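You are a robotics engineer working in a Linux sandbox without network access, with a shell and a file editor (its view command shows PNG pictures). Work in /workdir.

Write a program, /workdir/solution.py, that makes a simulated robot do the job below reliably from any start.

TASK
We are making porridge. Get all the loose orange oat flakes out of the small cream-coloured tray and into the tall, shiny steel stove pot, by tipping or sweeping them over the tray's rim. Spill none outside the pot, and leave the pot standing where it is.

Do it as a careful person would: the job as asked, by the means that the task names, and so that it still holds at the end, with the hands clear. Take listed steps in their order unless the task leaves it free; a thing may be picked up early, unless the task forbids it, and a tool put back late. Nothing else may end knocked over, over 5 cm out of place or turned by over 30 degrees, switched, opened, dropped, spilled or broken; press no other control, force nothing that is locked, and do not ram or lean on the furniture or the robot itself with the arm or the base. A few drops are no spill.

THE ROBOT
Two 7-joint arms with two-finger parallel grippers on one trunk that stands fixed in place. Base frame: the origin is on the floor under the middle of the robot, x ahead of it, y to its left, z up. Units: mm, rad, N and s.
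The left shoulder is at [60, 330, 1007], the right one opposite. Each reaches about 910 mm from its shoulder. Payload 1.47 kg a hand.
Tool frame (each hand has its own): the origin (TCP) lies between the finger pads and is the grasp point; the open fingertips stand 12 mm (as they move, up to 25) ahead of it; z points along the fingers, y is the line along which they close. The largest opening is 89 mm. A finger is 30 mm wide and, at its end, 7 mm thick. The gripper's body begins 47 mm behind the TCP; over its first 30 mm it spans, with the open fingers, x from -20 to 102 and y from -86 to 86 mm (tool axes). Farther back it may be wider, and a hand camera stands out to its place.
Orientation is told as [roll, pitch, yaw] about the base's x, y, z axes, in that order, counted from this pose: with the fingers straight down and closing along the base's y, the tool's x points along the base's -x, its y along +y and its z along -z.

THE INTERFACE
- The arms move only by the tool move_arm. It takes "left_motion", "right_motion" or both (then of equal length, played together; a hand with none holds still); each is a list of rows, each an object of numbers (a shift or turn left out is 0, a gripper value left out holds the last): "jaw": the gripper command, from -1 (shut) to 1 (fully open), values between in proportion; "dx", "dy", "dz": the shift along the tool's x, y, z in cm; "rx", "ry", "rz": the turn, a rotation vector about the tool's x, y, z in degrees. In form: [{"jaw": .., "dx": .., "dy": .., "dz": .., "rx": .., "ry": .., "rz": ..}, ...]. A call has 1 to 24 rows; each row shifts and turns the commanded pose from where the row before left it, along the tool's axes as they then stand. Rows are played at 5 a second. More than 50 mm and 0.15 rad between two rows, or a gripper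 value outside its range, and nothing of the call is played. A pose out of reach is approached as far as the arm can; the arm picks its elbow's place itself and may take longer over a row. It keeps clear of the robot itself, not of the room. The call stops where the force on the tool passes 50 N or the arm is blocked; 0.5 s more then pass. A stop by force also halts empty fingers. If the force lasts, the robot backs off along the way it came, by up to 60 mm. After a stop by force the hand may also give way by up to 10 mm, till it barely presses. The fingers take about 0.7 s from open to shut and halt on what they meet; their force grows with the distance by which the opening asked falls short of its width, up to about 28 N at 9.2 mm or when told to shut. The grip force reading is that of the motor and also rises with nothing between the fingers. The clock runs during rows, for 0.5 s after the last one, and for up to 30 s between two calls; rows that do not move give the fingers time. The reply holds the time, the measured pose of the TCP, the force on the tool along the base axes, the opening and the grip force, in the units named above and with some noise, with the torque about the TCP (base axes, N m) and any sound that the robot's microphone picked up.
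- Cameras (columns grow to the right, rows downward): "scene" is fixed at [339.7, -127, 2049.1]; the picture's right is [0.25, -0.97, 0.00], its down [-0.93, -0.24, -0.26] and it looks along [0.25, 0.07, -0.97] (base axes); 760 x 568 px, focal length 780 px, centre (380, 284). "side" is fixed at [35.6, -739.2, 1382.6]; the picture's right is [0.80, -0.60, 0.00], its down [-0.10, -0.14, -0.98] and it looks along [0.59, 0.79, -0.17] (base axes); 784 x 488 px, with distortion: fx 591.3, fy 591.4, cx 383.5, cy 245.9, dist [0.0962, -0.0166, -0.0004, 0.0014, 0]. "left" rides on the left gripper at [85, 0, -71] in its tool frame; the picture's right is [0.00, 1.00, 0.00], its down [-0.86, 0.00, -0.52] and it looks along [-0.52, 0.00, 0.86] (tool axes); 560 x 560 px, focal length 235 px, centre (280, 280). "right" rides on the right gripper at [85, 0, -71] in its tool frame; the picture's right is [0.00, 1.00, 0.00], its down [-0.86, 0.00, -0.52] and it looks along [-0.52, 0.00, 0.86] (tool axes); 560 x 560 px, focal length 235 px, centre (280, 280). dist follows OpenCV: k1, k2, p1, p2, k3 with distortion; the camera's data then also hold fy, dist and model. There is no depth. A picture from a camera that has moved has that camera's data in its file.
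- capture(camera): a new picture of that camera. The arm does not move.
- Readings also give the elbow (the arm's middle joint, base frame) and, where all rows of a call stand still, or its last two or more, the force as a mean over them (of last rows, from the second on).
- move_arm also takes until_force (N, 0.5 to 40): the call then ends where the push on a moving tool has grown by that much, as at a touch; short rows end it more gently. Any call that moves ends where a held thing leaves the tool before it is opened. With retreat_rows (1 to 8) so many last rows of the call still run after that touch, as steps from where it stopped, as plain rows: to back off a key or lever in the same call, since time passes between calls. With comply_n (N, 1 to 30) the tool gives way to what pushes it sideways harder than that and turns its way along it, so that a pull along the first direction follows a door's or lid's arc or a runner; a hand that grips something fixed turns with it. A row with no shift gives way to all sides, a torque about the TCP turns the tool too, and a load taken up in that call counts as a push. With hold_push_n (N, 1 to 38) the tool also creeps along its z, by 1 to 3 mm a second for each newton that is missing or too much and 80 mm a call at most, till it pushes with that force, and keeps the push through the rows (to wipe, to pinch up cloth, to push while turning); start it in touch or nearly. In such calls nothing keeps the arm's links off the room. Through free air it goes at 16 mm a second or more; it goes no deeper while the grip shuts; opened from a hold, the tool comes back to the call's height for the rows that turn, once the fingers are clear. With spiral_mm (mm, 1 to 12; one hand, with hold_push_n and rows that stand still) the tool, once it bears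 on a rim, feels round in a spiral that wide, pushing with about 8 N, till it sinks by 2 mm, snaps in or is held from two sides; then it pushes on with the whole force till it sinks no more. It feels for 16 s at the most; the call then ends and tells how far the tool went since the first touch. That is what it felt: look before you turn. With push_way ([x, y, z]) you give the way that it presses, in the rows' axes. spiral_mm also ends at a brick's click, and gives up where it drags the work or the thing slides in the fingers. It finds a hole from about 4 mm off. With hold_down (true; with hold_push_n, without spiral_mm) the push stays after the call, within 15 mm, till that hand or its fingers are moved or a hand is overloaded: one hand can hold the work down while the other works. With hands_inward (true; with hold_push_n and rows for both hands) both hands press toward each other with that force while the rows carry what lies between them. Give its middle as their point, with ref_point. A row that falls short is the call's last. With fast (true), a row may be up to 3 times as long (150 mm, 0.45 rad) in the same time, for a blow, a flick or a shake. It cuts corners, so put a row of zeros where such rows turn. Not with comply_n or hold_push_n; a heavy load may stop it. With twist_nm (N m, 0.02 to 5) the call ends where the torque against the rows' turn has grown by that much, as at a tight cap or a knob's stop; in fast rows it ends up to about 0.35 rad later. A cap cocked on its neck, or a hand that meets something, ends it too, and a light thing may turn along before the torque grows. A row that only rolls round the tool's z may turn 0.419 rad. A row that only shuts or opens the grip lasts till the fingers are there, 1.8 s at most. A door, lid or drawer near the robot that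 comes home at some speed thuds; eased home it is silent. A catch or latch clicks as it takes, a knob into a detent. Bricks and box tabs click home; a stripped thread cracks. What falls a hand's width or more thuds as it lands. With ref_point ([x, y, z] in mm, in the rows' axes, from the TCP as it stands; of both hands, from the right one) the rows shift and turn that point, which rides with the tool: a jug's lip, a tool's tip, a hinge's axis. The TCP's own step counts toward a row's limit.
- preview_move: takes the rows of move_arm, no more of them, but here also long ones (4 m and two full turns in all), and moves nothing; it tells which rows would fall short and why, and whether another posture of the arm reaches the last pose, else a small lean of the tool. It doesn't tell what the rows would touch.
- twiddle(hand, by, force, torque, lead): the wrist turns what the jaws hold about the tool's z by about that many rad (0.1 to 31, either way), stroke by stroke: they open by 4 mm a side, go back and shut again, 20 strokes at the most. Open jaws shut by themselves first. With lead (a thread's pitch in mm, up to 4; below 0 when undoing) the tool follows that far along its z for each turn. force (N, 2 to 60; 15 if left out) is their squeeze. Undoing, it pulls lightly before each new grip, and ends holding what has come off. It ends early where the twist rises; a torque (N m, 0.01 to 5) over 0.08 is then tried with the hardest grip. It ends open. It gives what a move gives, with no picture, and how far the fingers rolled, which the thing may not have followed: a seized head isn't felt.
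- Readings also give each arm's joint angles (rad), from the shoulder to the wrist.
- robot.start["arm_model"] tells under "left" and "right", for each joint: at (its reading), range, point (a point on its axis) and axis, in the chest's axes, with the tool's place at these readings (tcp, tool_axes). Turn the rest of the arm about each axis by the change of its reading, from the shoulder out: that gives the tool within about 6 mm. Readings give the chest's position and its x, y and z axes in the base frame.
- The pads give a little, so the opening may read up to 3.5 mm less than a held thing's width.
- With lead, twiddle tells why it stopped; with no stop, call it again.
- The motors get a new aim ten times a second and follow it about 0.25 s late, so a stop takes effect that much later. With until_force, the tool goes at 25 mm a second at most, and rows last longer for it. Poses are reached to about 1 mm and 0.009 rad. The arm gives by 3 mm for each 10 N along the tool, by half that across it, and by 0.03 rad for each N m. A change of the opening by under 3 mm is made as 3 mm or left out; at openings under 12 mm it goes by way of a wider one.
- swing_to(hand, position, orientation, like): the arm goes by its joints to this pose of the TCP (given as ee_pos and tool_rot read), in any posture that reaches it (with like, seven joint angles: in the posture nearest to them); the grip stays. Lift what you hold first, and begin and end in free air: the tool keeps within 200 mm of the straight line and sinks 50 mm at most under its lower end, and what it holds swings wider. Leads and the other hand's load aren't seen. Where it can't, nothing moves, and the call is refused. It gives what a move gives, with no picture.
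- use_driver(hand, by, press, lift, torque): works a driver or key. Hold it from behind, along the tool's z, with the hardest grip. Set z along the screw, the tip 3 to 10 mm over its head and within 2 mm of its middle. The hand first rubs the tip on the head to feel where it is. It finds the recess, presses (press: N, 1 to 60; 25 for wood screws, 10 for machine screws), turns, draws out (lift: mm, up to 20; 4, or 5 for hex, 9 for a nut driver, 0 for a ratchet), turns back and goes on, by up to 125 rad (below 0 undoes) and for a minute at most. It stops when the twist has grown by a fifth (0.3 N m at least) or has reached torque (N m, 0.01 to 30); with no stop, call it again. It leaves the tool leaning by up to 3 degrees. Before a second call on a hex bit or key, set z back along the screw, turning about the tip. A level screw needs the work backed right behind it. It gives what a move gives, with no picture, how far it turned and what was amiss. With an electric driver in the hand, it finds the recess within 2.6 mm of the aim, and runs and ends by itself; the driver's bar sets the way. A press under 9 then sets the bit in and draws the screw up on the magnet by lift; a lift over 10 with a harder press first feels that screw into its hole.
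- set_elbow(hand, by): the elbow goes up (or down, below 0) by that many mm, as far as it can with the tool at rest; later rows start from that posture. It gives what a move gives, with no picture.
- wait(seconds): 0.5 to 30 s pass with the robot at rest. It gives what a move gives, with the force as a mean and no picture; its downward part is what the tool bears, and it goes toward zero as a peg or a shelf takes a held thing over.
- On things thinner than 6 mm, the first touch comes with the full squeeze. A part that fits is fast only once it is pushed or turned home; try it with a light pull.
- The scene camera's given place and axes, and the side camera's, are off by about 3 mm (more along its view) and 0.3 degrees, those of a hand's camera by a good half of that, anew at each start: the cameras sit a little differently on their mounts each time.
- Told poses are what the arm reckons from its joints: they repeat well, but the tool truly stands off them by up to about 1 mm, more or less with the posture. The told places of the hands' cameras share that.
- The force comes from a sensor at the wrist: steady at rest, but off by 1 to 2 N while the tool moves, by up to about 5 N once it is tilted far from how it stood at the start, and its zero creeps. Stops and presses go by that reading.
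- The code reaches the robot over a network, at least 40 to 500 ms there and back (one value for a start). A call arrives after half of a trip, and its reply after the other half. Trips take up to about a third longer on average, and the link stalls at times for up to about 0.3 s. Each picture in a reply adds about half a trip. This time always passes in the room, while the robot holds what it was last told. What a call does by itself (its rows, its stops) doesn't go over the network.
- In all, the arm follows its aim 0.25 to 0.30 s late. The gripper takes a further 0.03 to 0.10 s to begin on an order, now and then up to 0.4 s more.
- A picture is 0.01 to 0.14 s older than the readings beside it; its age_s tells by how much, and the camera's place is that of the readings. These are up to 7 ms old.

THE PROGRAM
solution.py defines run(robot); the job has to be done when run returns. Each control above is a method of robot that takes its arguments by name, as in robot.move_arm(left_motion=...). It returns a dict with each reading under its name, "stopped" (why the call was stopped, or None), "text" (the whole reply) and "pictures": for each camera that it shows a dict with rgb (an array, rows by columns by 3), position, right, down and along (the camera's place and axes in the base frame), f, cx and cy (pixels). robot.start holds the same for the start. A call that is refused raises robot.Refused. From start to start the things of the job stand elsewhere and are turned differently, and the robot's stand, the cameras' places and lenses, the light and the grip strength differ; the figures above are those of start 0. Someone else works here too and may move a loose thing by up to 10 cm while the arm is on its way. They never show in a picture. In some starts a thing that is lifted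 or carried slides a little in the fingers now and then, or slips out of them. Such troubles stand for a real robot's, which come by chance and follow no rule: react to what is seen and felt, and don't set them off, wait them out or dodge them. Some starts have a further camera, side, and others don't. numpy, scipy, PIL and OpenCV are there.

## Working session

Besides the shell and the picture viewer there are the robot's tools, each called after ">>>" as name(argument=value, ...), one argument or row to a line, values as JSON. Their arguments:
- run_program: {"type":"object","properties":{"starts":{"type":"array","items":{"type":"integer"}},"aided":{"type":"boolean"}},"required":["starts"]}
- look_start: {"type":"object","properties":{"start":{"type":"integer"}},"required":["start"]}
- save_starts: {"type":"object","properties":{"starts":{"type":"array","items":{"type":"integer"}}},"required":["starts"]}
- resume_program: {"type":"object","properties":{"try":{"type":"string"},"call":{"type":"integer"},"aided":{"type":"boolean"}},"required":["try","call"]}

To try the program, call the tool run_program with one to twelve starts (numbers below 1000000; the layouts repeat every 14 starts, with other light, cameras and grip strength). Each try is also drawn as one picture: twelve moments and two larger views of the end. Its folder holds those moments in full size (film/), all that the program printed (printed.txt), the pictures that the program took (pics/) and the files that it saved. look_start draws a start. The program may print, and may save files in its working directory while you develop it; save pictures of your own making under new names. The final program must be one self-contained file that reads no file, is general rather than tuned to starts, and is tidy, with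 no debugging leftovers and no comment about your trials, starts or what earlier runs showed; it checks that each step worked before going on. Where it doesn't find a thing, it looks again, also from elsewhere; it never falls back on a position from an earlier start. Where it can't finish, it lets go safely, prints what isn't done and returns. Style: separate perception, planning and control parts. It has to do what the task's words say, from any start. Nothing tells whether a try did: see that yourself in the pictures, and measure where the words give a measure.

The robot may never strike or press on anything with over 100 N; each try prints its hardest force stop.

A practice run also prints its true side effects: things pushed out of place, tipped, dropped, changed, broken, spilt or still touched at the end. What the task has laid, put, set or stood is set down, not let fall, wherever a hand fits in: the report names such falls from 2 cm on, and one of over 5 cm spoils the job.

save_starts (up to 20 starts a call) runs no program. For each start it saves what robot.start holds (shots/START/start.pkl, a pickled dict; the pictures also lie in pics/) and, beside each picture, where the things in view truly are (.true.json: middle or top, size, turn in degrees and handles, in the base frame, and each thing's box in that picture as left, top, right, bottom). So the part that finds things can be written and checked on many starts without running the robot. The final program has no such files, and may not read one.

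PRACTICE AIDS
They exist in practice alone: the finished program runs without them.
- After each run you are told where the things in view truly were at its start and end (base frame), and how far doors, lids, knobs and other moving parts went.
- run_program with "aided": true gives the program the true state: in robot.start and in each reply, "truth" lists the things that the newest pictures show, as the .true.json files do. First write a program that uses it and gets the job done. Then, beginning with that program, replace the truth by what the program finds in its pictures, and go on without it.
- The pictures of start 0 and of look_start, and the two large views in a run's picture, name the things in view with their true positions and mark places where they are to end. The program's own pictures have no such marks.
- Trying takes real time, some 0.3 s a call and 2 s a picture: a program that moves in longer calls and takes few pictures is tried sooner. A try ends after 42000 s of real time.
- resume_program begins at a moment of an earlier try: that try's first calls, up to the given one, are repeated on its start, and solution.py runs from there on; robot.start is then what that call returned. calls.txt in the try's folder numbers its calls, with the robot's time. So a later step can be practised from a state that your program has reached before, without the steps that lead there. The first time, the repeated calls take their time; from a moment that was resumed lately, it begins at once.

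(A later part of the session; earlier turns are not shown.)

```bash
cd /workdir && cat parts/4_ctl.py parts/5_main.py
```

```text
# ======================================================================================
# Control
# ======================================================================================

MAX_ROWS = 24
MAX_OPENING = 89.0

# The longest shift and turn of one row.
BRISK = (40.0, 0.12)
STEADY = (20.0, 0.07)
SKIMMING = (12.0, 0.06)
GENTLE = (5.0, 0.03)
SLOW = (5.0, 0.02)
TRICKLE = (3.0, 0.012)


def tool_of(readings, hand):
    rotation = Rotation.from_euler("xyz", readings[hand + "_tool_rot"]).as_matrix()
    return pose(rotation @ FINGERS_DOWN, readings[hand + "_ee_pos"])


def row_between(a, b):
    step = np.linalg.inv(a) @ b
    values = np.r_[step[:3, 3] / 10.0, np.degrees(rotvec(step[:3, :3]))]
    return dict(zip(("dx", "dy", "dz", "rx", "ry", "rz"), values.tolist()))


def pace(path, speed):
    """Cut a path into calls: lists of poses, one a row, that start and end softly."""
    effort = np.array([max(np.divide(gap(a, b), speed)) for a, b in zip(path, path[1:])])
    marks = np.r_[0.0, np.cumsum(effort + 1e-9)]
    count = int(np.ceil(marks[-1] / (MAX_ROWS - 3)))
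    rows = min(MAX_ROWS, int(np.ceil(marks[-1] / count)) + 2)
    ramp = np.minimum(1.0, np.minimum(np.arange(rows), np.arange(rows)[::-1]) / 3.0 + 1.0 / 3.0)
    calls = []
    for call in range(count):
        poses = []
        for mark in (call + np.cumsum(ramp) / ramp.sum()) * marks[-1] / count:
            k = min(np.searchsorted(marks, mark), len(effort))
            share = (mark - marks[k - 1]) / (marks[k] - marks[k - 1])
            a, b = path[k - 1], path[k]
            part = Rotation.from_rotvec(share * rotvec(a[:3, :3].T @ b[:3, :3])).as_matrix()
            poses.append(pose(a[:3, :3] @ part, a[:3, 3] + share * (b[:3, 3] - a[:3, 3])))
        calls.append(poses)
    return calls


class Upset(Exception):
    """Something is not as planned: the robot has to step back, look again and plan anew."""


class Unfinished(Exception):
    """The job cannot be carried on."""


class Body:
    """The robot's controls in terms of poses and views, and its newest readings."""

    def __init__(self, robot):
        self.robot = robot
        self.readings = robot.start
        cameras = robot.start["pictures"]
        self.mounts = {hand: np.linalg.inv(self.tool(hand)) @ camera_frame(cameras[hand]) for hand in HANDS}
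        self.mount_errors = {hand: np.zeros(3) for hand in HANDS}

    def tool(self, hand):
        return tool_of(self.readings, hand)

    def posture(self, hand):
        return np.array(self.readings[hand + "_joint angles"])

    def opening(self, hand):
        return self.readings[hand + "_gripper_width"]

    def view(self, camera):
        """A new view; that of a hand's camera knows where its tool is and leaves out the fingers."""
        view = View(self.robot.capture(camera=camera)["pictures"][camera])
        if camera in HANDS:
            view.tool = view.frame @ np.linalg.inv(self.mounts[camera])
            view.frame = view.frame @ pose(None, self.mount_errors[camera])
            for shape in hand_shapes(self.opening(camera)):
                view.hide(carry(view.tool, shape))
        return view

    def play(self, hand, rows, **options):
        self.readings = self.robot.move_arm(**{hand + "_motion": rows}, **options)
        r = self.readings  # DEBUG
        print("   ", r["t"], hand[0], len(rows), r[hand + "_ee_pos"], r[hand + "_joint angles"], r[hand + "_contact_force"], r[hand + "_gripper_width"], r[hand + "_finger_force"], r["stopped"] or "", *[l for l in r["text"].splitlines() if "ound" in l or "hort" in l])  # DEBUG
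        return self.readings["stopped"]

    def try_move(self, hand, path, speed, **options):
        """Lead the tool through these poses; gives why it didn't get there, or None."""
        for poses in pace([self.tool(hand), *path], speed):
            rows = [row_between(a, b) for a, b in zip([self.tool(hand)] + poses, poses)]
            stopped = self.play(hand, rows, **options)
            if stopped:
                return stopped
        distance, angle = gap(self.tool(hand), path[-1])
        return "the arm fell short" if distance > 6.0 or angle > 0.05 else None

    def set_jaws(self, hand, opening):
        self.play(hand, [{"jaw": 2.0 * opening / MAX_OPENING - 1.0}, {}, {}])


APPROACH_OPENING = 28.0
LEAST_DEPTH = 11.0    # how far the fingers must reach down the wall for a pour to begin
FLAKE_AREA = 15       # square mm of orange in the tray that count as a flake
SPILL_CELLS = 10      # orange cells of the worktop that count as a flake
POUR_STAGES = np.radians([55.0, 70.0, 80.0, 92.0, 104.0, 118.0])
UTMOST_TILTS = np.radians([155.0, 150.0, 145.0, 140.0])


def tray_shift(a, b):
    """How far any corner of the tray lies from where it does in the other pose."""
    corners = box_corners(*np.outer(TRAY_HALF, (-1, 1)), (0.0,))
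    return np.linalg.norm(carry(a, corners) - carry(b, corners), axis=1).max()


def turned_like(tray, other):
    """Of the two frames that fit the tray, the one whose x points the way of the other's."""
    return tray if tray[:3, 0] @ other[:3, 0] > 0.0 else tray @ pose(turn(UP, np.pi))


class Handling:
    """One hand takes the tray, pours from it or moves it, and sets it down."""

    def __init__(self, job, plan):
        self.job, self.body, self.plan = job, job.body, plan
        self.hand, self.arm = plan.hand, job.arms[plan.hand]
        self.grip = plan.grasp.tool
        self.poured = False

    @property
    def tool(self):
        return self.body.tool(self.hand)

    @property
    def posture(self):
        return self.body.posture(self.hand)

    @property
    def holding(self):
        return TRAY_WALL - 2.2 < self.body.opening(self.hand) < APPROACH_OPENING / 2.0

    @property
    def tray(self):
        """The pose of the tray while it is held."""
        return self.tool @ np.linalg.inv(self.grip)

    def try_move(self, path, speed, **options):
        return self.body.try_move(self.hand, path, speed, **options)

    def move(self, path, speed, **options):
        trouble = self.try_move(path, speed, **options)
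        if trouble:
            raise Upset(trouble)

    def carry_out(self):
        self.approach()
        try:
            self.take()
            if self.plan.pour is None:
                self.skim(self.plan.goal)
            else:
                self.empty()
        finally:
            self.let_go()

    def approach(self):
        """Bring the open fingers high over the tray, and see that it and the pot are still in place."""
        self.body.set_jaws(self.hand, APPROACH_OPENING)
        raised = lift_path(self.arm, self.job.room, self.job.tray @ self.grip)[-1]
        self.move(crossing(self.arm, self.tool, raised, spin_between(self.tool, raised, self.plan.roll)), BRISK)
        view = self.body.view(self.hand)
        self.confirm_tray(view, 28.0)
        view.hide_tray(self.job.tray)
        self.job.confirm_pot(view)

    def confirm_tray(self, view, tolerance):
        tray = locate_standing_tray(view, self.job.tray)
        print("tray", None if tray is None else (tray[:2, 3].round(1), np.degrees(heading_of(tray)).round(1)), DEBUG["support"], DEBUG["z"])  # DEBUG
        if tray is None or tray_shift(tray, self.job.tray) > tolerance:
            raise Upset("the tray is not where it was")
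        self.job.tray = tray

    def take(self):
        """Lower the fingers astride the wall, shut them, and lift the tray just clear."""
        self.move(lift_path(self.arm, self.job.room, self.job.tray @ self.grip)[::-1], STEADY)
        self.confirm_tray(self.body.view(self.hand), 12.0)
        held = self.job.tray @ self.grip
        self.move([shifted(held, UP * (HOVER - 10.0)), held], GENTLE, until_force=6.0)
        self.body.set_jaws(self.hand, 0.0)
        if not self.holding:
            raise Upset("the fingers missed the tray's wall")
        self.calibrate()
        self.job.note_home(self.tray)
        self.move([shifted(self.tool, UP * SKIM)], GENTLE)
        self.check_grip()

    def calibrate(self):
        """The tray stands level with its wall between the pads: what the camera sees otherwise is its own error."""
        view = self.body.view(self.hand)
        in_hand = locate_held_tray(view, np.linalg.inv(self.grip))
        if in_hand is None:
            raise Upset("the tray is not seen between the fingers")
        tray, closing = view.tool @ in_hand, view.tool[:3, 1]
        error = UP * (WORKTOP_Z + TRAY_HEIGHT - tray[2, 3]) - closing * (in_hand @ self.grip)[1, 3]
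        print("calibrate", error.round(1), DEBUG["support"], (in_hand @ self.grip)[:3, 3].round(1), np.degrees(rotvec((in_hand @ self.grip)[:3, :3])).round(1))  # DEBUG
        if np.linalg.norm(error) > 10.0:
            raise Upset("the tray does not sit in the fingers as it should")
        self.body.mount_errors[self.hand] += view.frame[:3, :3].T @ error
        standing = standing_tray(*(tray[:3, 3] + error)[:2], heading_of(view.tool @ np.linalg.inv(self.grip)))
        self.grip = np.linalg.inv(standing) @ view.tool

    def follow_grip(self):
        """Look at the held tray and follow it where it has slid; gives the view."""
        view = self.body.view(self.hand)
        in_hand = follow_slide(view, np.linalg.inv(self.grip))
        print("grip", *DEBUG["support"], tray_shift(in_hand, np.linalg.inv(self.grip)).round(1), (in_hand @ self.grip)[:3, 3].round(1), np.degrees(rotvec((in_hand @ self.grip)[:3, :3])).round(1), "depth", round(finger_depth(np.linalg.inv(in_hand)), 1))  # DEBUG
        self.grip = np.linalg.inv(in_hand)
        return view

    def check_grip(self):
        """Make sure that the tray is still held, and firmly if it has yet to be poured from; gives the view."""
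        if not self.holding:
            raise Upset("the tray has left the fingers")
        view = self.follow_grip()
        if not self.poured and finger_depth(self.grip) < LEAST_DEPTH:
            raise Upset("the tray is sliding out of the fingers")
        return view

    def skim(self, goal):
        """Carry the tray just above the worktop to over the goal."""
        tray = standing_tray(*self.tray[:2, 3], heading_of(self.tray))
        self.move(skim_path(tray, goal) @ self.grip, SKIMMING)
        self.check_grip()

    def empty(self):
        """Carry the tray to the pot and tip it till no flake is left in it."""
        self.move(lift_path(self.arm, self.job.room, shifted(self.tool, -UP * SKIM)), STEADY)
        self.check_grip()
        pour = self.aim()
        for _ in range(3):
            try:
                self.tip(pour)
            finally:
                self.job.emptied = self.holding and len(find_flakes(self.follow_grip(), self.tray)) < FLAKE_AREA
                print("emptied", self.job.emptied, DEBUG["tint"])  # DEBUG
            if self.job.emptied or not self.holding:
                return

    def aim(self):
        """Bring the tray over the pot at the aiming tilt, following the pot if it has moved; gives the pour."""
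        for _ in range(4):
            trial = Trial(self.arm, self.job.room, self.posture[None])
            pours = plan_pours(trial, self.tool, self.plan.grasp, self.grip, self.job.flake_end)
            _, pour = min(pours, key=lambda option: option[0], default=(np.inf, None))
            print("pour", round(_, 2), pour)  # DEBUG
            if pour is None:
                raise Upset("the pot cannot be reached with this grasp")
            planned = self.job.room.pot
            goal = self.pour_path(pour, planned, [AIM_TILT])[0]
            self.move(crossing(self.arm, self.tool, goal, spin_between(self.tool, goal)), STEADY)
            if not self.sight_pot():
                self.peek(pour)
            if np.linalg.norm(self.job.room.pot - planned) < 20.0:
                return pour
        raise Upset("the pot keeps moving")

    def sight_pot(self):
        """Check the grip and measure the pot in the same picture; tells whether the pot was seen."""
        view = self.check_grip()
        view.hide_tray(self.tray)
        pot = follow_pot(view, self.job.room.hob, self.job.room.pot)
        print("pot", None if pot is None else pot.round(1), DEBUG["rim"])  # DEBUG
        if pot is not None:
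            self.job.room = replace(self.job.room, pot=pot)
        return pot is not None

    def peek(self, pour):
        """Hold the tray aside where it hides the pot from the camera."""
        start = self.tool
        for way, distance in ((np.pi, 50.0), (np.pi / 2.0, 70.0), (-np.pi / 2.0, 70.0)):
            aside = distance * np.array([np.cos(pour.heading + way), np.sin(pour.heading + way), 0.2])
            self.move([drawn_in(self.arm, shifted(start, aside))], STEADY)
            if self.sight_pot():
                return
        raise Upset("the pot is not seen from the hand")

    def pour_path(self, pour, pot, tilts):
        tilts = np.asarray(tilts)
        return pour_path(self.arm, pour.poses(pot, tilts), tilts, self.grip)

    def tip(self, pour):
        """Tip the tray in stages, looking between them, and come back to the aiming tilt."""
        pot, tilt = self.job.room.pot, AIM_TILT
        try:
            self.move(self.pour_path(pour, pot, [tilt]), GENTLE)
            for goal in (*POUR_STAGES, self.utmost_tilt(pour)):
                path = self.pour_path(pour, pot, np.linspace(tilt, goal, 7))[1:]
                self.poured |= goal > DIP_TILT
                self.move(path, TRICKLE if CENTRED_TILT < goal < FULL_TILT else SLOW, until_force=6.0)
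                tilt = goal
                print("tilt", np.degrees(tilt).round())  # DEBUG
                if tilt < np.pi / 2.0:
                    self.sight_pot()
                else:
                    self.check_grip()
                if np.linalg.norm(self.job.room.pot - pot) > 20.0:
                    raise Upset("the pot has moved")
                pot = self.job.room.pot
        finally:
            self.tip_back(pour, pot)

    def tip_back(self, pour, pot):
        """Come back to the aiming tilt, above the way in, and higher still if the tray touches the pot."""
        for lift in (12.0, 30.0):
            tilts = np.linspace(np.arccos(np.clip(self.tray[2, 2], -1.0, 1.0)), AIM_TILT, 12)
            path = shifted(self.pour_path(pour, pot, tilts), UP * lift)
            if self.try_move([shifted(self.tool, UP * 12.0), *path], STEADY, until_force=8.0) is None:
                return

    def utmost_tilt(self, pour):
        """The greatest tilt that the arm can go on to."""
        room = self.job.room
        for utmost in UTMOST_TILTS:
            path = self.pour_path(pour, room.pot, np.linspace(AIM_TILT, utmost, 12))
            if np.isfinite(Trial(self.arm, room, self.posture[None]).follow(path, self.grip).cost[0]):
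                return utmost
        return FULL_TILT

    def bring_back(self):
        """Carry the tray from high up to over where it was taken, or as near to there as is free; gives that place."""
        place = landing_place(self.arm, self.posture, self.job.room, self.job.tray, self.grip)
        way_up = lift_path(self.arm, self.job.room, place @ self.grip)
        self.try_move(free_way(self.arm, self.posture, way_up[-1])[0], STEADY)
        if self.holding:
            self.try_move(way_up[::-1], STEADY)
        return place

    def set_down(self):
        """Lower the tray, level, till the worktop bears it."""
        high = self.tray[2, 3] > WORKTOP_Z + TRAY_HEIGHT + HOVER
        place = self.bring_back() if high else self.tray
        self.job.tray = standing_tray(*place[:2, 3], heading_of(place))
        for height, speed, force in ((SKIM, GENTLE, 4.0), (-8.0, TRICKLE, 3.0)):
            if self.holding:
                self.follow_grip()
                self.try_move([shifted(self.job.tray @ self.grip, UP * height)], speed, until_force=force)

    def let_go(self):
        """Set the tray down if it is held, open the fingers and take the hand straight up."""
        if self.holding:
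            self.set_down()
        self.body.set_jaws(self.hand, APPROACH_OPENING)
        rise = max(self.job.room.carry_height - self.tool[2, 3], 10.0)
        way_up = [shifted(self.tool, UP * min(rise, HOVER)), drawn_in(self.arm, shifted(self.tool, UP * rise))]
        self.try_move(way_up, STEADY)


class Job:
    """Looks at the room, takes the next step, and looks again until the job is done."""

    def __init__(self, robot):
        self.body = Body(robot)
        self.arms = {hand: Arm(robot.start, hand) for hand in HANDS}
        self.parked, self.setbacks = set(), []
        self.room = self.tray = self.home = None
        self.flake_end, self.emptied, self.spilt = 0.0, False, False

    def do(self):
        for _ in range(10):
            self.survey()
            plan = self.next_step()
            print("plan", *(() if plan is None else (plan.hand, plan.grasp.normal, plan.grasp.ahead, np.degrees([plan.grasp.lean, plan.roll]).round(), round(plan.cost, 2), plan.pour or plan.goal[:2, 3])))  # DEBUG
            if plan is None:
                return
            self.park(*(hand for hand in HANDS if hand != plan.hand))
            self.parked.discard(plan.hand)
            try:
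                Handling(self, plan).carry_out()
            except Upset as upset:
                self.setbacks.append((plan.hand, plan.grasp.site))
                print(f"Looking again: {upset}.")
            self.park(plan.hand)
        raise Unfinished("it went wrong too often")

    def park(self, *hands):
        for hand in hands:
            if hand not in self.parked:
                self.body.try_move(hand, parking_way(self.arms[hand], self.body.posture(hand)), BRISK)
                self.parked.add(hand)

    def views(self):
        """Views of the hob from ever more places."""
        for camera in ("scene", *HANDS):
            yield self.body.view(camera)
        for hand in HANDS:
            self.park(*HANDS)
            yield self.body.view("scene")
            self.parked.discard(hand)
            self.body.try_move(hand, lookout_way(self.arms[hand], self.body.posture(hand)), BRISK)
            view = self.body.view(hand)
            self.park(hand)
            yield view

    def survey(self):
        """Find the hob, the pot, the tray and the flakes."""
        hob = self.room and self.room.hob
        tray = pot = None
        views, searched = [], 0
        for view in self.views():
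            views.append(view)
            hob = find_hob(views) if hob is None else hob
            if hob is None:
                continue
            for fresh in views[searched:]:
                tray = self.seek_tray(fresh, hob) if tray is None else tray
                pot = find_pot(fresh, hob, open_cells(hob)) if pot is None else pot
            searched = len(views)
            if tray is not None and pot is not None:
                self.room = Room(hob, pot)
                self.spilt = self.emptied and len(find_spill(view, hob, pot, tray)) >= SPILL_CELLS
                print("survey", len(views), self.emptied, self.spilt, hob, pot.round(1), tray[:2, 3].round(1), np.degrees(heading_of(tray)).round(1), self.flake_end, DEBUG["tint"])  # DEBUG
                return
        raise Unfinished(f"the {'hob' if hob is None else 'tray' if tray is None else 'pot'} was not found")

    def seek_tray(self, view, hob):
        """Note where the tray stands and at which end its flakes lie; gives its pose, or None."""
        tray = find_tray(view, open_cells(hob))
        if tray is None:
            return None
        self.tray = tray if self.tray is None else turned_like(tray, self.tray)
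        flakes = find_flakes(view, self.tray)
        self.emptied = self.emptied and len(flakes) < FLAKE_AREA
        self.flake_end = np.sign(flakes[:, 0].mean()) if len(flakes) >= FLAKE_AREA else 0.0
        return self.tray

    def confirm_pot(self, view):
        """Make sure that the pot is not seen elsewhere, in this view or else in the scene camera's."""
        pot = follow_pot(view, self.room.hob, self.room.pot)
        if pot is None:
            pot = follow_pot(self.body.view("scene"), self.room.hob, self.room.pot)
        print("confirm pot", None if pot is None else pot.round(1), DEBUG["rim"])  # DEBUG
        if pot is not None and np.linalg.norm(pot - self.room.pot) > 25.0:
            raise Upset("the pot is not where it was")

    def note_home(self, tray):
        """The tray belongs where it is first taken up."""
        if self.home is None:
            self.home = standing_tray(*tray[:2, 3], heading_of(tray))

    def next_step(self):
        """The plan for what is to be done next, or None when all is done."""
        postures = {hand: self.body.posture(hand) for hand in HANDS}
        planner = Planner(self.arms, postures, self.room, self.flake_end, self.setbacks)
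        if not self.emptied:
            plan = planner.next_step(self.tray)
            if plan is None:
                raise Unfinished("no way was found to tip the tray into the pot")
            return plan
        if self.home is None or tray_shift(self.tray, self.home) < 35.0:
            return None
        plan = cheapest(planner.transfers(self.tray, self.home[None]))
        if plan is None:
            raise Unfinished("no way was found to put the tray back")
        return plan


def run(robot):
    job = Job(robot)
    try:
        job.do()
    except (Unfinished, robot.Refused) as trouble:
        undone = "the tray and the pot are not seen in their places" if job.emptied else "the tray is not emptied"
        print(f"Not done: {undone}, as {trouble}.")
        return
    if job.spilt:
        print("Not done: the tray is empty and back in its place, but some flakes lie outside the pot.")
    else:
        print("Done: the flakes are in the pot and the tray is back in its place.")
```

```bash
cd /workdir && cat parts/0_head.py && cat t6.py && cat legs.py && ls runs
```

```text
"""Tip the oat flakes from the cream tray into the steel pot.

One hand pinches a wall of the tray, carries it to the pot, rolls a corner of it
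into the pot's mouth until it is empty, and sets it back where it stood. Where no hand
can pour with ease from where the tray stands, it is first moved to a better place.
Poses are 4x4 matrices in the base frame; lengths are in mm and angles in rad.
"""
from dataclasses import dataclass, replace
from itertools import product

import cv2
import numpy as np
from scipy import ndimage, optimize
from scipy.spatial.transform import Rotation

# ======================================================================================
# What is known of the things, and geometry
# ======================================================================================

HANDS = ("left", "right")
WORKTOP_Z = 904.0

# The tray's frame lies in the middle of its rim, x along its length and z upward.
TRAY_HALF = np.array([70.0, 50.0])
TRAY_HEIGHT = 35.0
TRAY_WALL = 3.5
TRAY_CORNER = 6.0

# The pot is told by the middle of its mouth.
POT_HEIGHT = 190.0
POT_MOUTH = 49.0
POT_BELLY = 73.0
POT_HANDLE = 125.0
HANDLE_DROP = 14.0

# Boxes round what stands near the hob and hangs over it. Their x and y count from the
# middle of the hob's front edge and their z from the worktop.
FIXTURES = np.array([
    [(525, -2000, 0), (700, 2000, 1200)],      # back wall
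    [(195, -320, 625), (600, 300, 1200)],      # cooker hood with its handle
    [(205, 285, 465), (600, 2000, 1200)],      # wall cupboards, left
    [(205, -2000, 465), (600, -310, 1200)],    # wall cupboards, right
    [(290, -420, 0), (480, -290, 370)],        # water tank
    [(230, -730, 0), (530, -400, 390)],        # coffee machine
    [(120, -660, 170), (240, -440, 340)],      # its spouts
    [(75, -730, 0), (270, -435, 50)],          # its drip tray
    [(262, 202, 0), (328, 270, 92)],           # jar
    [(330, 160, 0), (505, 290, 200)],          # jug
], float)

UP = np.array([0.0, 0.0, 1.0])
FINGERS_DOWN = np.diag([-1.0, 1.0, -1.0])


def pose(rotation=None, position=(0.0, 0.0, 0.0)):
    """The pose, or the stack of poses, with these rotations and positions."""
    rotation = np.eye(3) if rotation is None else np.asarray(rotation)
    position = np.asarray(position, float)
    out = np.zeros(np.broadcast_shapes(rotation.shape[:-2], position.shape[:-1]) + (4, 4))
    out[..., :3, :3], out[..., :3, 3], out[..., 3, 3] = rotation, position, 1.0
    return out


def turn(axis, angle):
    """The rotation matrices about one unit axis by any array of angles."""
    x, y, z = axis
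    cross = np.array([[0.0, -z, y], [z, 0.0, -x], [-y, x, 0.0]])
    angle = np.asarray(angle, float)[..., None, None]
    return np.eye(3) + np.sin(angle) * cross + (1.0 - np.cos(angle)) * (cross @ cross)


def carry(frame, points):
    """Points (n, 3) given in a frame, or in each of a stack of frames, as the parent has them."""
    return np.asarray(points) @ np.swapaxes(frame[..., :3, :3], -1, -2) + frame[..., None, :3, 3]


def shifted(frame, shift):
    return pose(frame[..., :3, :3], frame[..., :3, 3] + shift)


def rotvec(matrix):
    return Rotation.from_matrix(matrix).as_rotvec()


def gap(a, b):
    """The distance and the angle between two poses."""
    return np.linalg.norm(a[:3, 3] - b[:3, 3]), np.linalg.norm(rotvec(a[:3, :3].T @ b[:3, :3]))


def heading_of(frame):
    return np.arctan2(frame[..., 1, 0], frame[..., 0, 0])


def wrap(angle):
    return (angle + np.pi) % (2.0 * np.pi) - np.pi


def tray_outline(inset=0.0, spacing=4.0, z=0.0):
    """Points round the tray, so far inside its outer face, and their outward normals."""
    points, normals = [], []
    straight = TRAY_HALF - TRAY_CORNER
    for quarter, signs in enumerate([(1, 1), (-1, 1), (-1, -1), (1, -1)]):
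        centre = straight * signs
        for angle in (quarter + np.array([0.25, 0.5, 0.75])) * np.pi / 2.0:
            points.append(centre)
            normals.append([np.cos(angle), np.sin(angle)])
        normal = np.round([np.cos((quarter + 1) * np.pi / 2.0), np.sin((quarter + 1) * np.pi / 2.0)])
        length = 2.0 * straight[quarter % 2]
        for along in np.linspace(0.0, length, int(length / spacing) + 1):
            points.append(centre + along * np.array([-normal[1], normal[0]]))
            normals.append(normal)
    normals = np.array(normals)
    points = np.array(points) + normals * (TRAY_CORNER - inset)
    return np.c_[points, np.full(len(points), z)], np.c_[normals, np.zeros(len(points))]


from dev import *
np.set_printoptions(suppress=True,precision=2,linewidth=200)
def planner(d,room,fe=-1): return Planner({h:Arm(d,h) for h in HANDS},{h:np.array(d[h+'_joint angles']) for h in HANDS},room,fe,[])
def show(p):
    if p is None: return ('None',)
    a=(p.hand,p.grasp.normal[:2],p.grasp.ahead[:2]+0,round(np.degrees(p.grasp.lean)),'roll',round(np.degrees(p.roll)),'cost',round(p.cost,2))
    if p.pour: return a+('corner',p.pour.corner,'adj' if p.pour.corner@p.grasp.normal[:2]>0 else 'opp',np.degrees([p.pour.heading,p.pour.swing]).round())
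    return a+('goal',p.goal[:2,3],round(np.degrees(heading_of(p.goal))))
if __name__=='__main__':
  for s in range(14):
    d=load(s);tray,pot=true_things(s)
    room=Room(np.r_[OFF[s],904.],pot);P=planner(d,room)
    t0=time.time();p=P.next_step(tray)
    print(s,round(time.time()-t0,1),*show(p))
    if p and p.goal is not None: print('      then',*show(P.pouring(p.goal)));print('      direct',*show(P.pouring(tray)))
  pr=Pour(np.array([1,1.]));tl=np.radians(np.arange(35,156,10))
  print(np.c_[np.degrees(tl),carry(pr.profile(tl),[pr.lip])[:,0]].round(1))
# legs.py run_glob... : how far the flakes reach from the lowest corner along the long and the short wall, by tilt
from held import *
def pour_sequence(d):
    s=int(d.split('start')[1]);st=load(s%14)
    hs=[g for g in sorted(glob.glob(d+'/pics/*.png')) if ('left' in g or 'right' in g) and '/000' not in g]
    J=[json.load(open(g[:-3]+'json')) for g in hs]
    k=int(np.argmax([j['along'][2] for j in J]));hand='left' if 'left' in hs[k] else 'right'
    mount=np.linalg.inv(tool_of(st,hand))@camera_frame(st['pictures'][hand])
    tools=[camera_frame(j)@np.linalg.inv(mount) for j in J]
    a=max(i for i in range(k) if tools[i][2,3]<1000)-1
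    lean=np.arccos(-tools[a][2,2]);best=None
    for side in (1,-1):
        g=Grasp(np.array([0,side,0.]),np.array([1,0,0.]),lean,22.5)
        v=hand_view(hs[a],mount,np.zeros(3));ih=locate_held_tray(v,np.linalg.inv(g.tool))
        if ih is not None and (best is None or DEBUG['support']>best[0]): best=(DEBUG['support'],g)
    ih,err=calibrated(dict(grasp=best[1],mount=mount,files=[(hs[a],0)]))
    for i in range(a+1,k+1):
        v=hand_view(hs[i],mount,err);new=follow_slide(v,ih);sl=tray_shift(new,ih);ih=new
        yield hs[i],v,v.tool@ih,sl
if __name__=='__main__':
  for pat in sys.argv[1:]:
    for d in sorted(glob.glob(f'runs/{pat}*')):
        out=[];end=None
        try:
          for f,v,t,sl in pour_sequence(d):
            F=find_flakes(v,t);tilt=np.degrees(np.arccos(t[2,2]))
            if end is None: end='near' if F[:,0].mean()>0 else 'far '
            if tilt>45 and len(F)>15:
                c=-np.sign(t[2,:2]);leg=np.percentile(TRAY_HALF-TRAY_WALL-F*c,99.5,axis=0)
                psi=np.degrees(np.arctan2(abs(t[2,1]),abs(t[2,0])))
                out.append(f'{tilt:3.0f}/{psi:2.0f}:{leg[0]:3.0f},{leg[1]:2.0f}{"*" if sl>3 else " "}')
        except Exception as e: out.append(repr(e))
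        print(d[5:],end,' '.join(out),flush=True)
002_start1
003_start1
004_start1
006_start0
006_start11
006_start6
007_start15
007_start16
007_start17
007_start18
007_start19
007_start21
007_start22
007_start23
007_start24
007_start26
007_start27
007_start28
008_start29
008_start31
008_start38
008_start40
008_start41
008_start42
009_start44
009_start45
009_start47
009_start48
009_start49
009_start51
009_start56
013_start300
013_start301
013_start302
013_start303
013_start304
013_start305
013_start306
013_start307
013_start308
013_start309
013_start310
013_start311
014_start312
014_start313
014_start314
014_start315
014_start316
014_start317
014_start318
014_start319
014_start320
014_start321
014_start322
014_start323
016_start324
016_start325
016_start326
016_start327
016_start328
016_start329
016_start330
016_start331
016_start332
016_start333
016_start334
016_start335
017_start336
017_start337
017_start338
017_start339
017_start340
017_start341
017_start342
017_start343
017_start344
017_start345
017_start346
017_start347
```

View /workdir/e0.png

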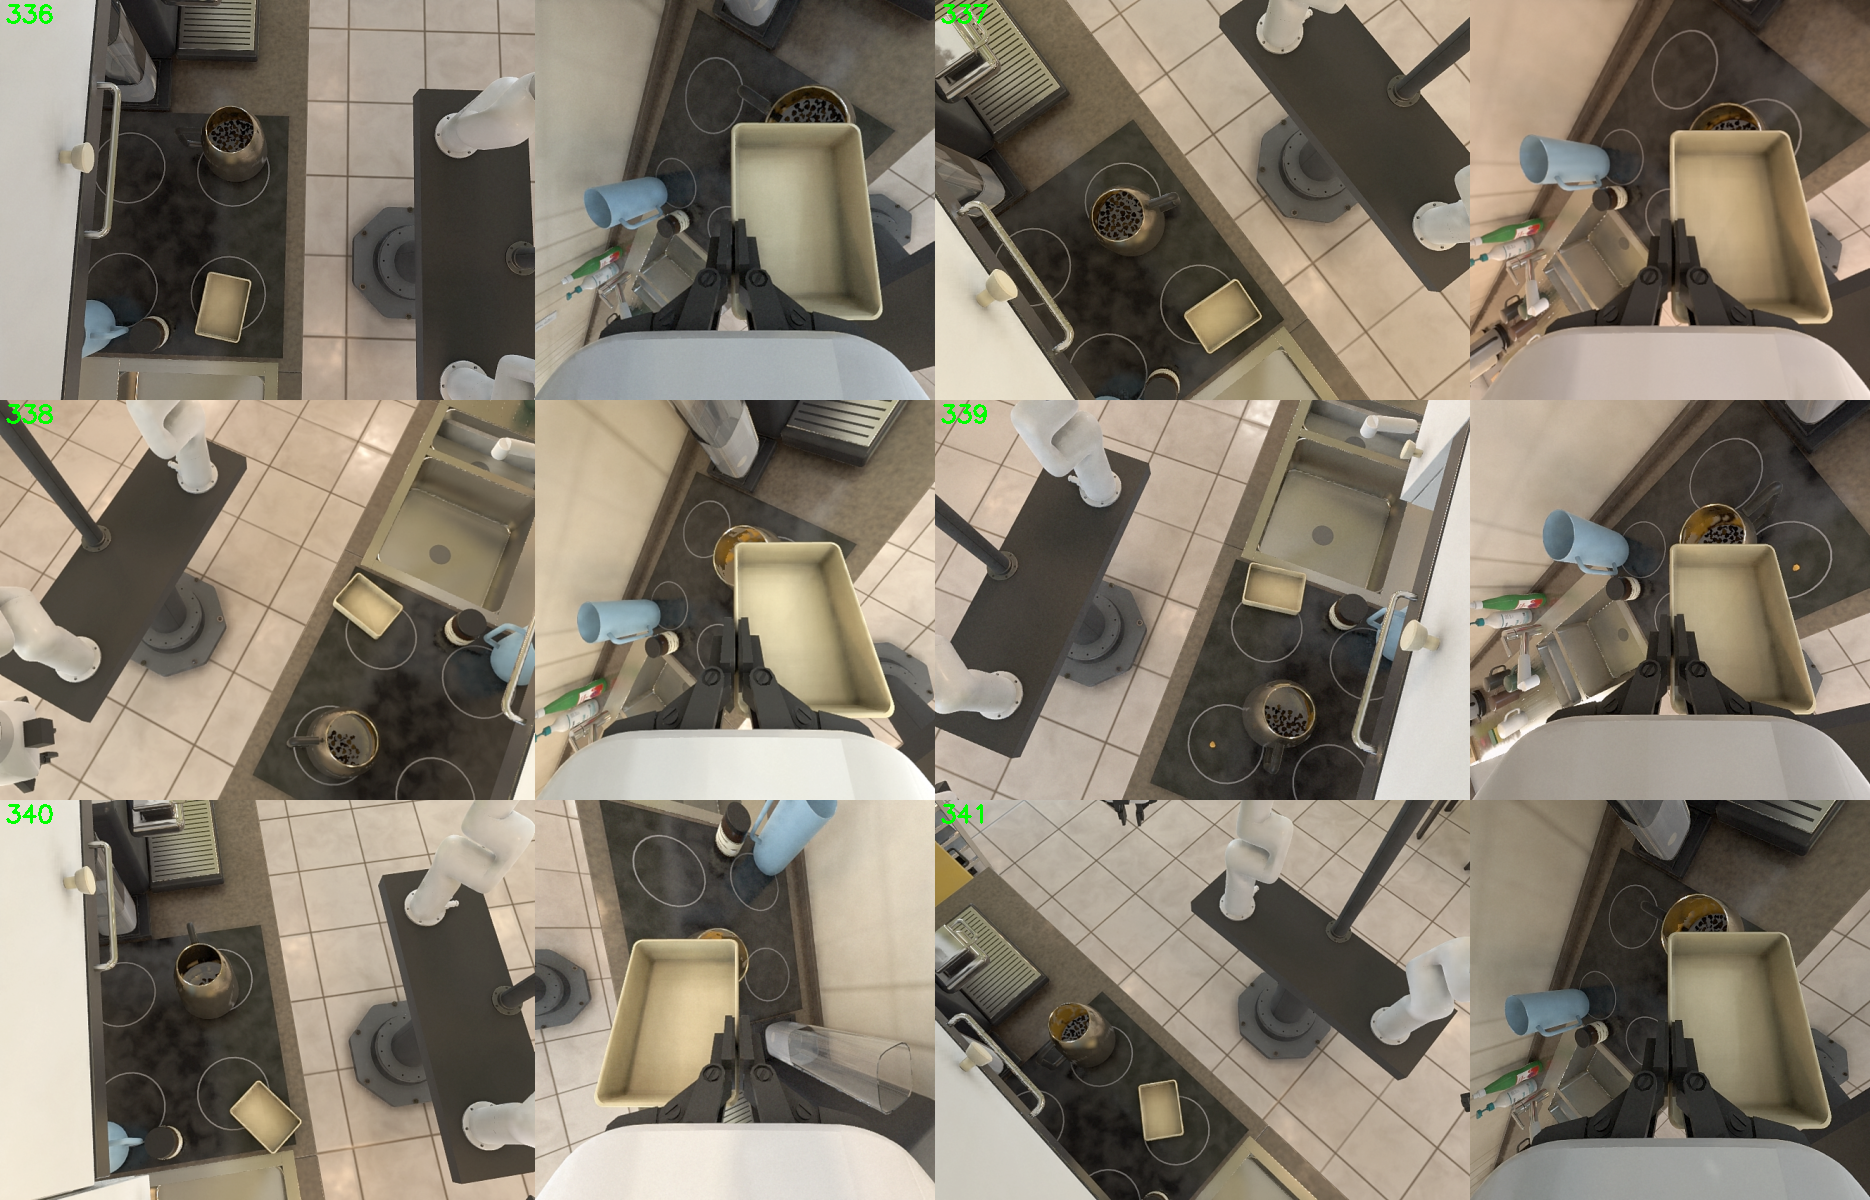

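View /workdir/e1.png

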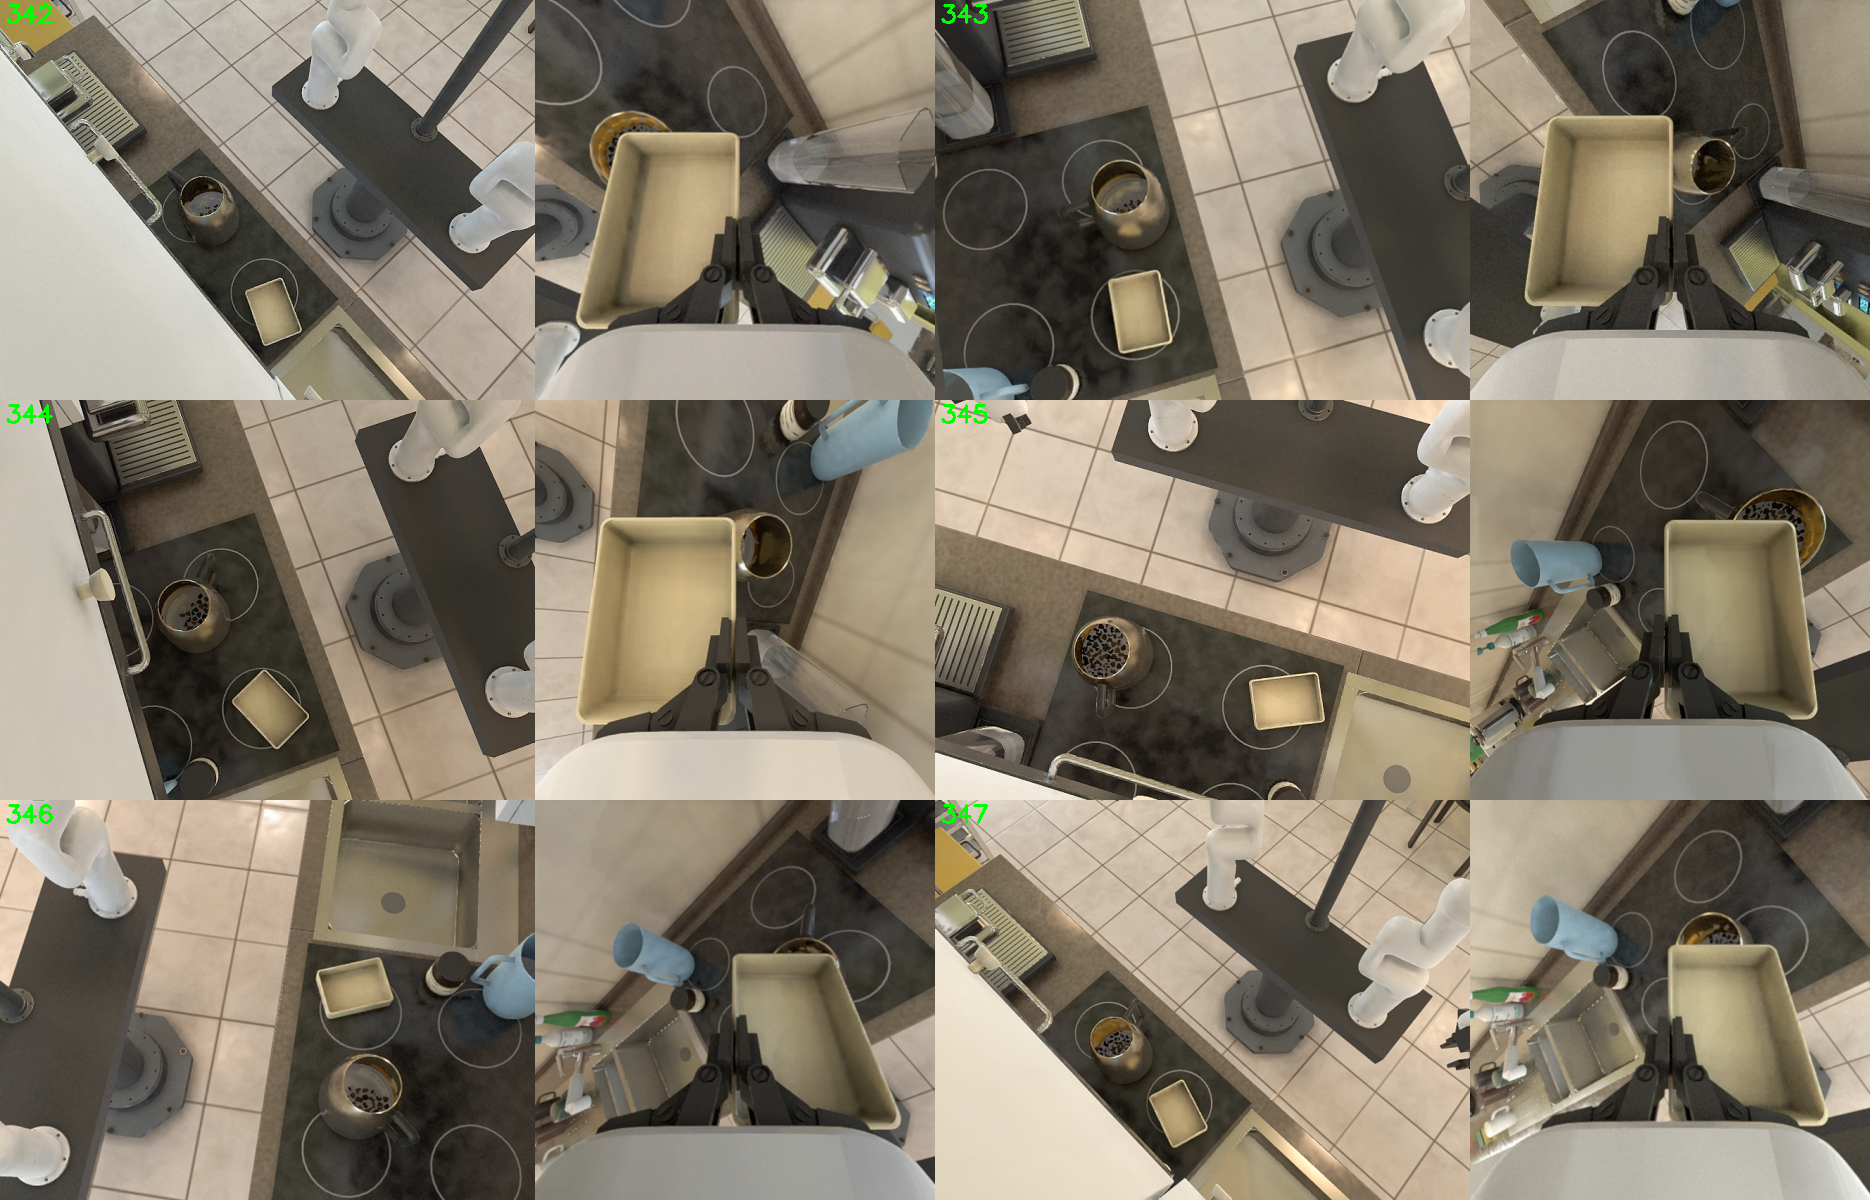

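```bash
cd /workdir && cat dev.py | head -40; cat build.sh; time python3 legs.py 016 017 2>&1 | tail -30
```

```text
import time,pickle,json,glob,sys
DEBUG={}
for f in ['0_head','1_perc','1b_fit','2_kin','3_plan','4_ctl','5_main']: exec(compile(open(f'/workdir/parts/{f}.py').read(),f,'exec'))
from tools_sheet import load,truth
OFF={0:(530,-39),1:(530,-39),2:(625,-85),3:(530,-90),4:(578,10),5:(630,-90),6:(533,-77),7:(580,-32),8:(530,17),9:(537,-92),10:(578,-78),11:(578,-34),12:(535,-87),13:(578,5)}
def true_things(s):
    T=truth(s);t=T['steel stove pot'];a=np.radians(t['yaw'])
    pot=np.r_[np.array(t['centre'][:2])-25.5*np.array([np.cos(a),np.sin(a)]),1094]
    t=T['nut tray'];return pose(turn(UP,np.radians(t['yaw'])),t['centre'][:2]+[939]),pot
def start_views(d):
    V={}
    for c in ('scene','left','right'):
        v=View(d['pictures'][c])
        if c!='scene':
            v.tool=tool_of(d,c)
            for sh in hand_shapes(d[c+'_gripper_width']): v.hide(carry(v.tool,sh))
        V[c]=v
    return V
#!/bin/bash
# build.sh [final]
cd /workdir
cat parts/0_head.py parts/1_perc.py parts/1b_fit.py parts/2_kin.py parts/3_plan.py parts/4_ctl.py parts/5_main.py > /tmp/all.py
if [ "$1" = final ]; then grep -v '# DEBUG$' /tmp/all.py > solution.py; else
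sed -e '/# DEBUG$/s/print(/dprint(/' -e 's/^HANDS = /DEBUG = {}\ndef dprint(*a):\n    print(*a, file=open("debug.txt", "a"))\nHANDS = /' /tmp/all.py > solution.py; fi
python3 -c "import ast;ast.parse(open('solution.py').read())" && wc -l solution.py
016_start324 far   55/45:125,53   69/45:110,53   79/45:109,52   92/45: 92,48  103/45: 37,33 
016_start325 far   55/45:124,57   70/45:101,50   80/44:100,50   92/45: 74,40  104/45: 27,37  118/45: 18,11 
016_start326 near  54/45: 90,80   71/45: 86,74*  80/45: 86,74   93/45: 46,61  105/45: 46,59  118/45:  8,13 
016_start327 far   55/45:126,53   70/45:116,39   80/45:114,38   92/45: 55,34  104/45: 29,34  118/45: 27,30 
016_start328 near  55/45: 89,82   70/45: 86,76   80/45: 75,68   92/45: 72,68  104/45: 30,12  119/46: 31,12 
016_start329 near  55/45: 92,87   70/45: 79,64   80/45: 73,64   92/45: 66,64  104/45: 55,42  118/45:  6, 9 
016_start330 near  55/45: 90,84   70/45: 87,74   80/45: 76,70   92/45: 69,68  104/45: 68,41  118/45: 39,40 
016_start331 near  55/44: 85,84   70/45: 82,75   80/45: 73,67   92/45: 53,67  104/45: 44,43 
016_start332 far   55/45:122,58   70/45:112,56   80/45: 79,46   92/45: 76,47  104/45: 27,22  118/45: 21,10 
016_start333 near  55/45: 71,87   70/45: 71,83   80/45: 33,76   92/45: 50,73  104/45: 33,65 
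016_start334 far   55/45:128,63   70/45:103,59   80/46: 83,43   92/45: 81,43  104/45: 23,43  118/45: 23,25 
016_start335 near  55/45: 84,81*  70/45: 80,71*  80/45: 77,71   92/45: 53,70  103/45: 45,69* 118/45: 19,22 
017_start336 far   55/45:127,57   70/45:100,52   80/45: 86,52   92/45: 72,46  104/45: 59,32  118/45: 34,27 
017_start337 near  55/45: 84,88   70/45: 73,80   80/45: 70,80   92/45: 61,61  104/45: 53,60  118/45:  9,17 
017_start338 far   55/46:124,48   70/45: 99,43   79/45: 81,39*  92/45: 80,38  105/45: 43,33  118/45: 22,18 
017_start339 far   54/45:128,59   68/46:122,52*  80/45:106,47   92/45:100,38  104/45: 78,35  118/45: 12,22 
017_start340 near  58/43: 90,82   69/45: 87,78*  80/45: 87,79   91/45: 70,68* 104/45: 70,51  118/45: 12,23 
017_start341 far   55/45:123,57   70/45:119,52   79/45: 86,52   92/45: 82,51  105/46: 42,31* 119/46: 12,16 
017_start342 near  56/44: 87,83   71/45: 87,73   81/45: 76,71   93/45: 76,69  105/45: 34,54  119/46:  6, 1 
017_start343 near  55/45: 93,84   69/45: 78,71*  79/45: 77,70   92/45: 69,55  104/45: 48,20  118/45: 47,19 
017_start344 near  55/45: 88,86   70/45: 78,72   80/45: 77,72   92/45: 65,64  104/45: 27,31  118/45: 24,16 
017_start345 near  54/45: 81,85   70/45: 77,81   80/45: 75,65   92/45: 52,57  103/45: 36,48* 117/45: 36,27 
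017_start346 far   55/45:122,56   70/45:117,50   80/45:117,51   92/45: 65,43  104/45: 65,43 
017_start347 far   55/45:127,48   70/45:106,43   80/45:106,43   92/45: 77,40  104/45: 54,31  118/45: 33,25 
real	0m34.476s
user	0m34.388s
sys	0m1.545s
```

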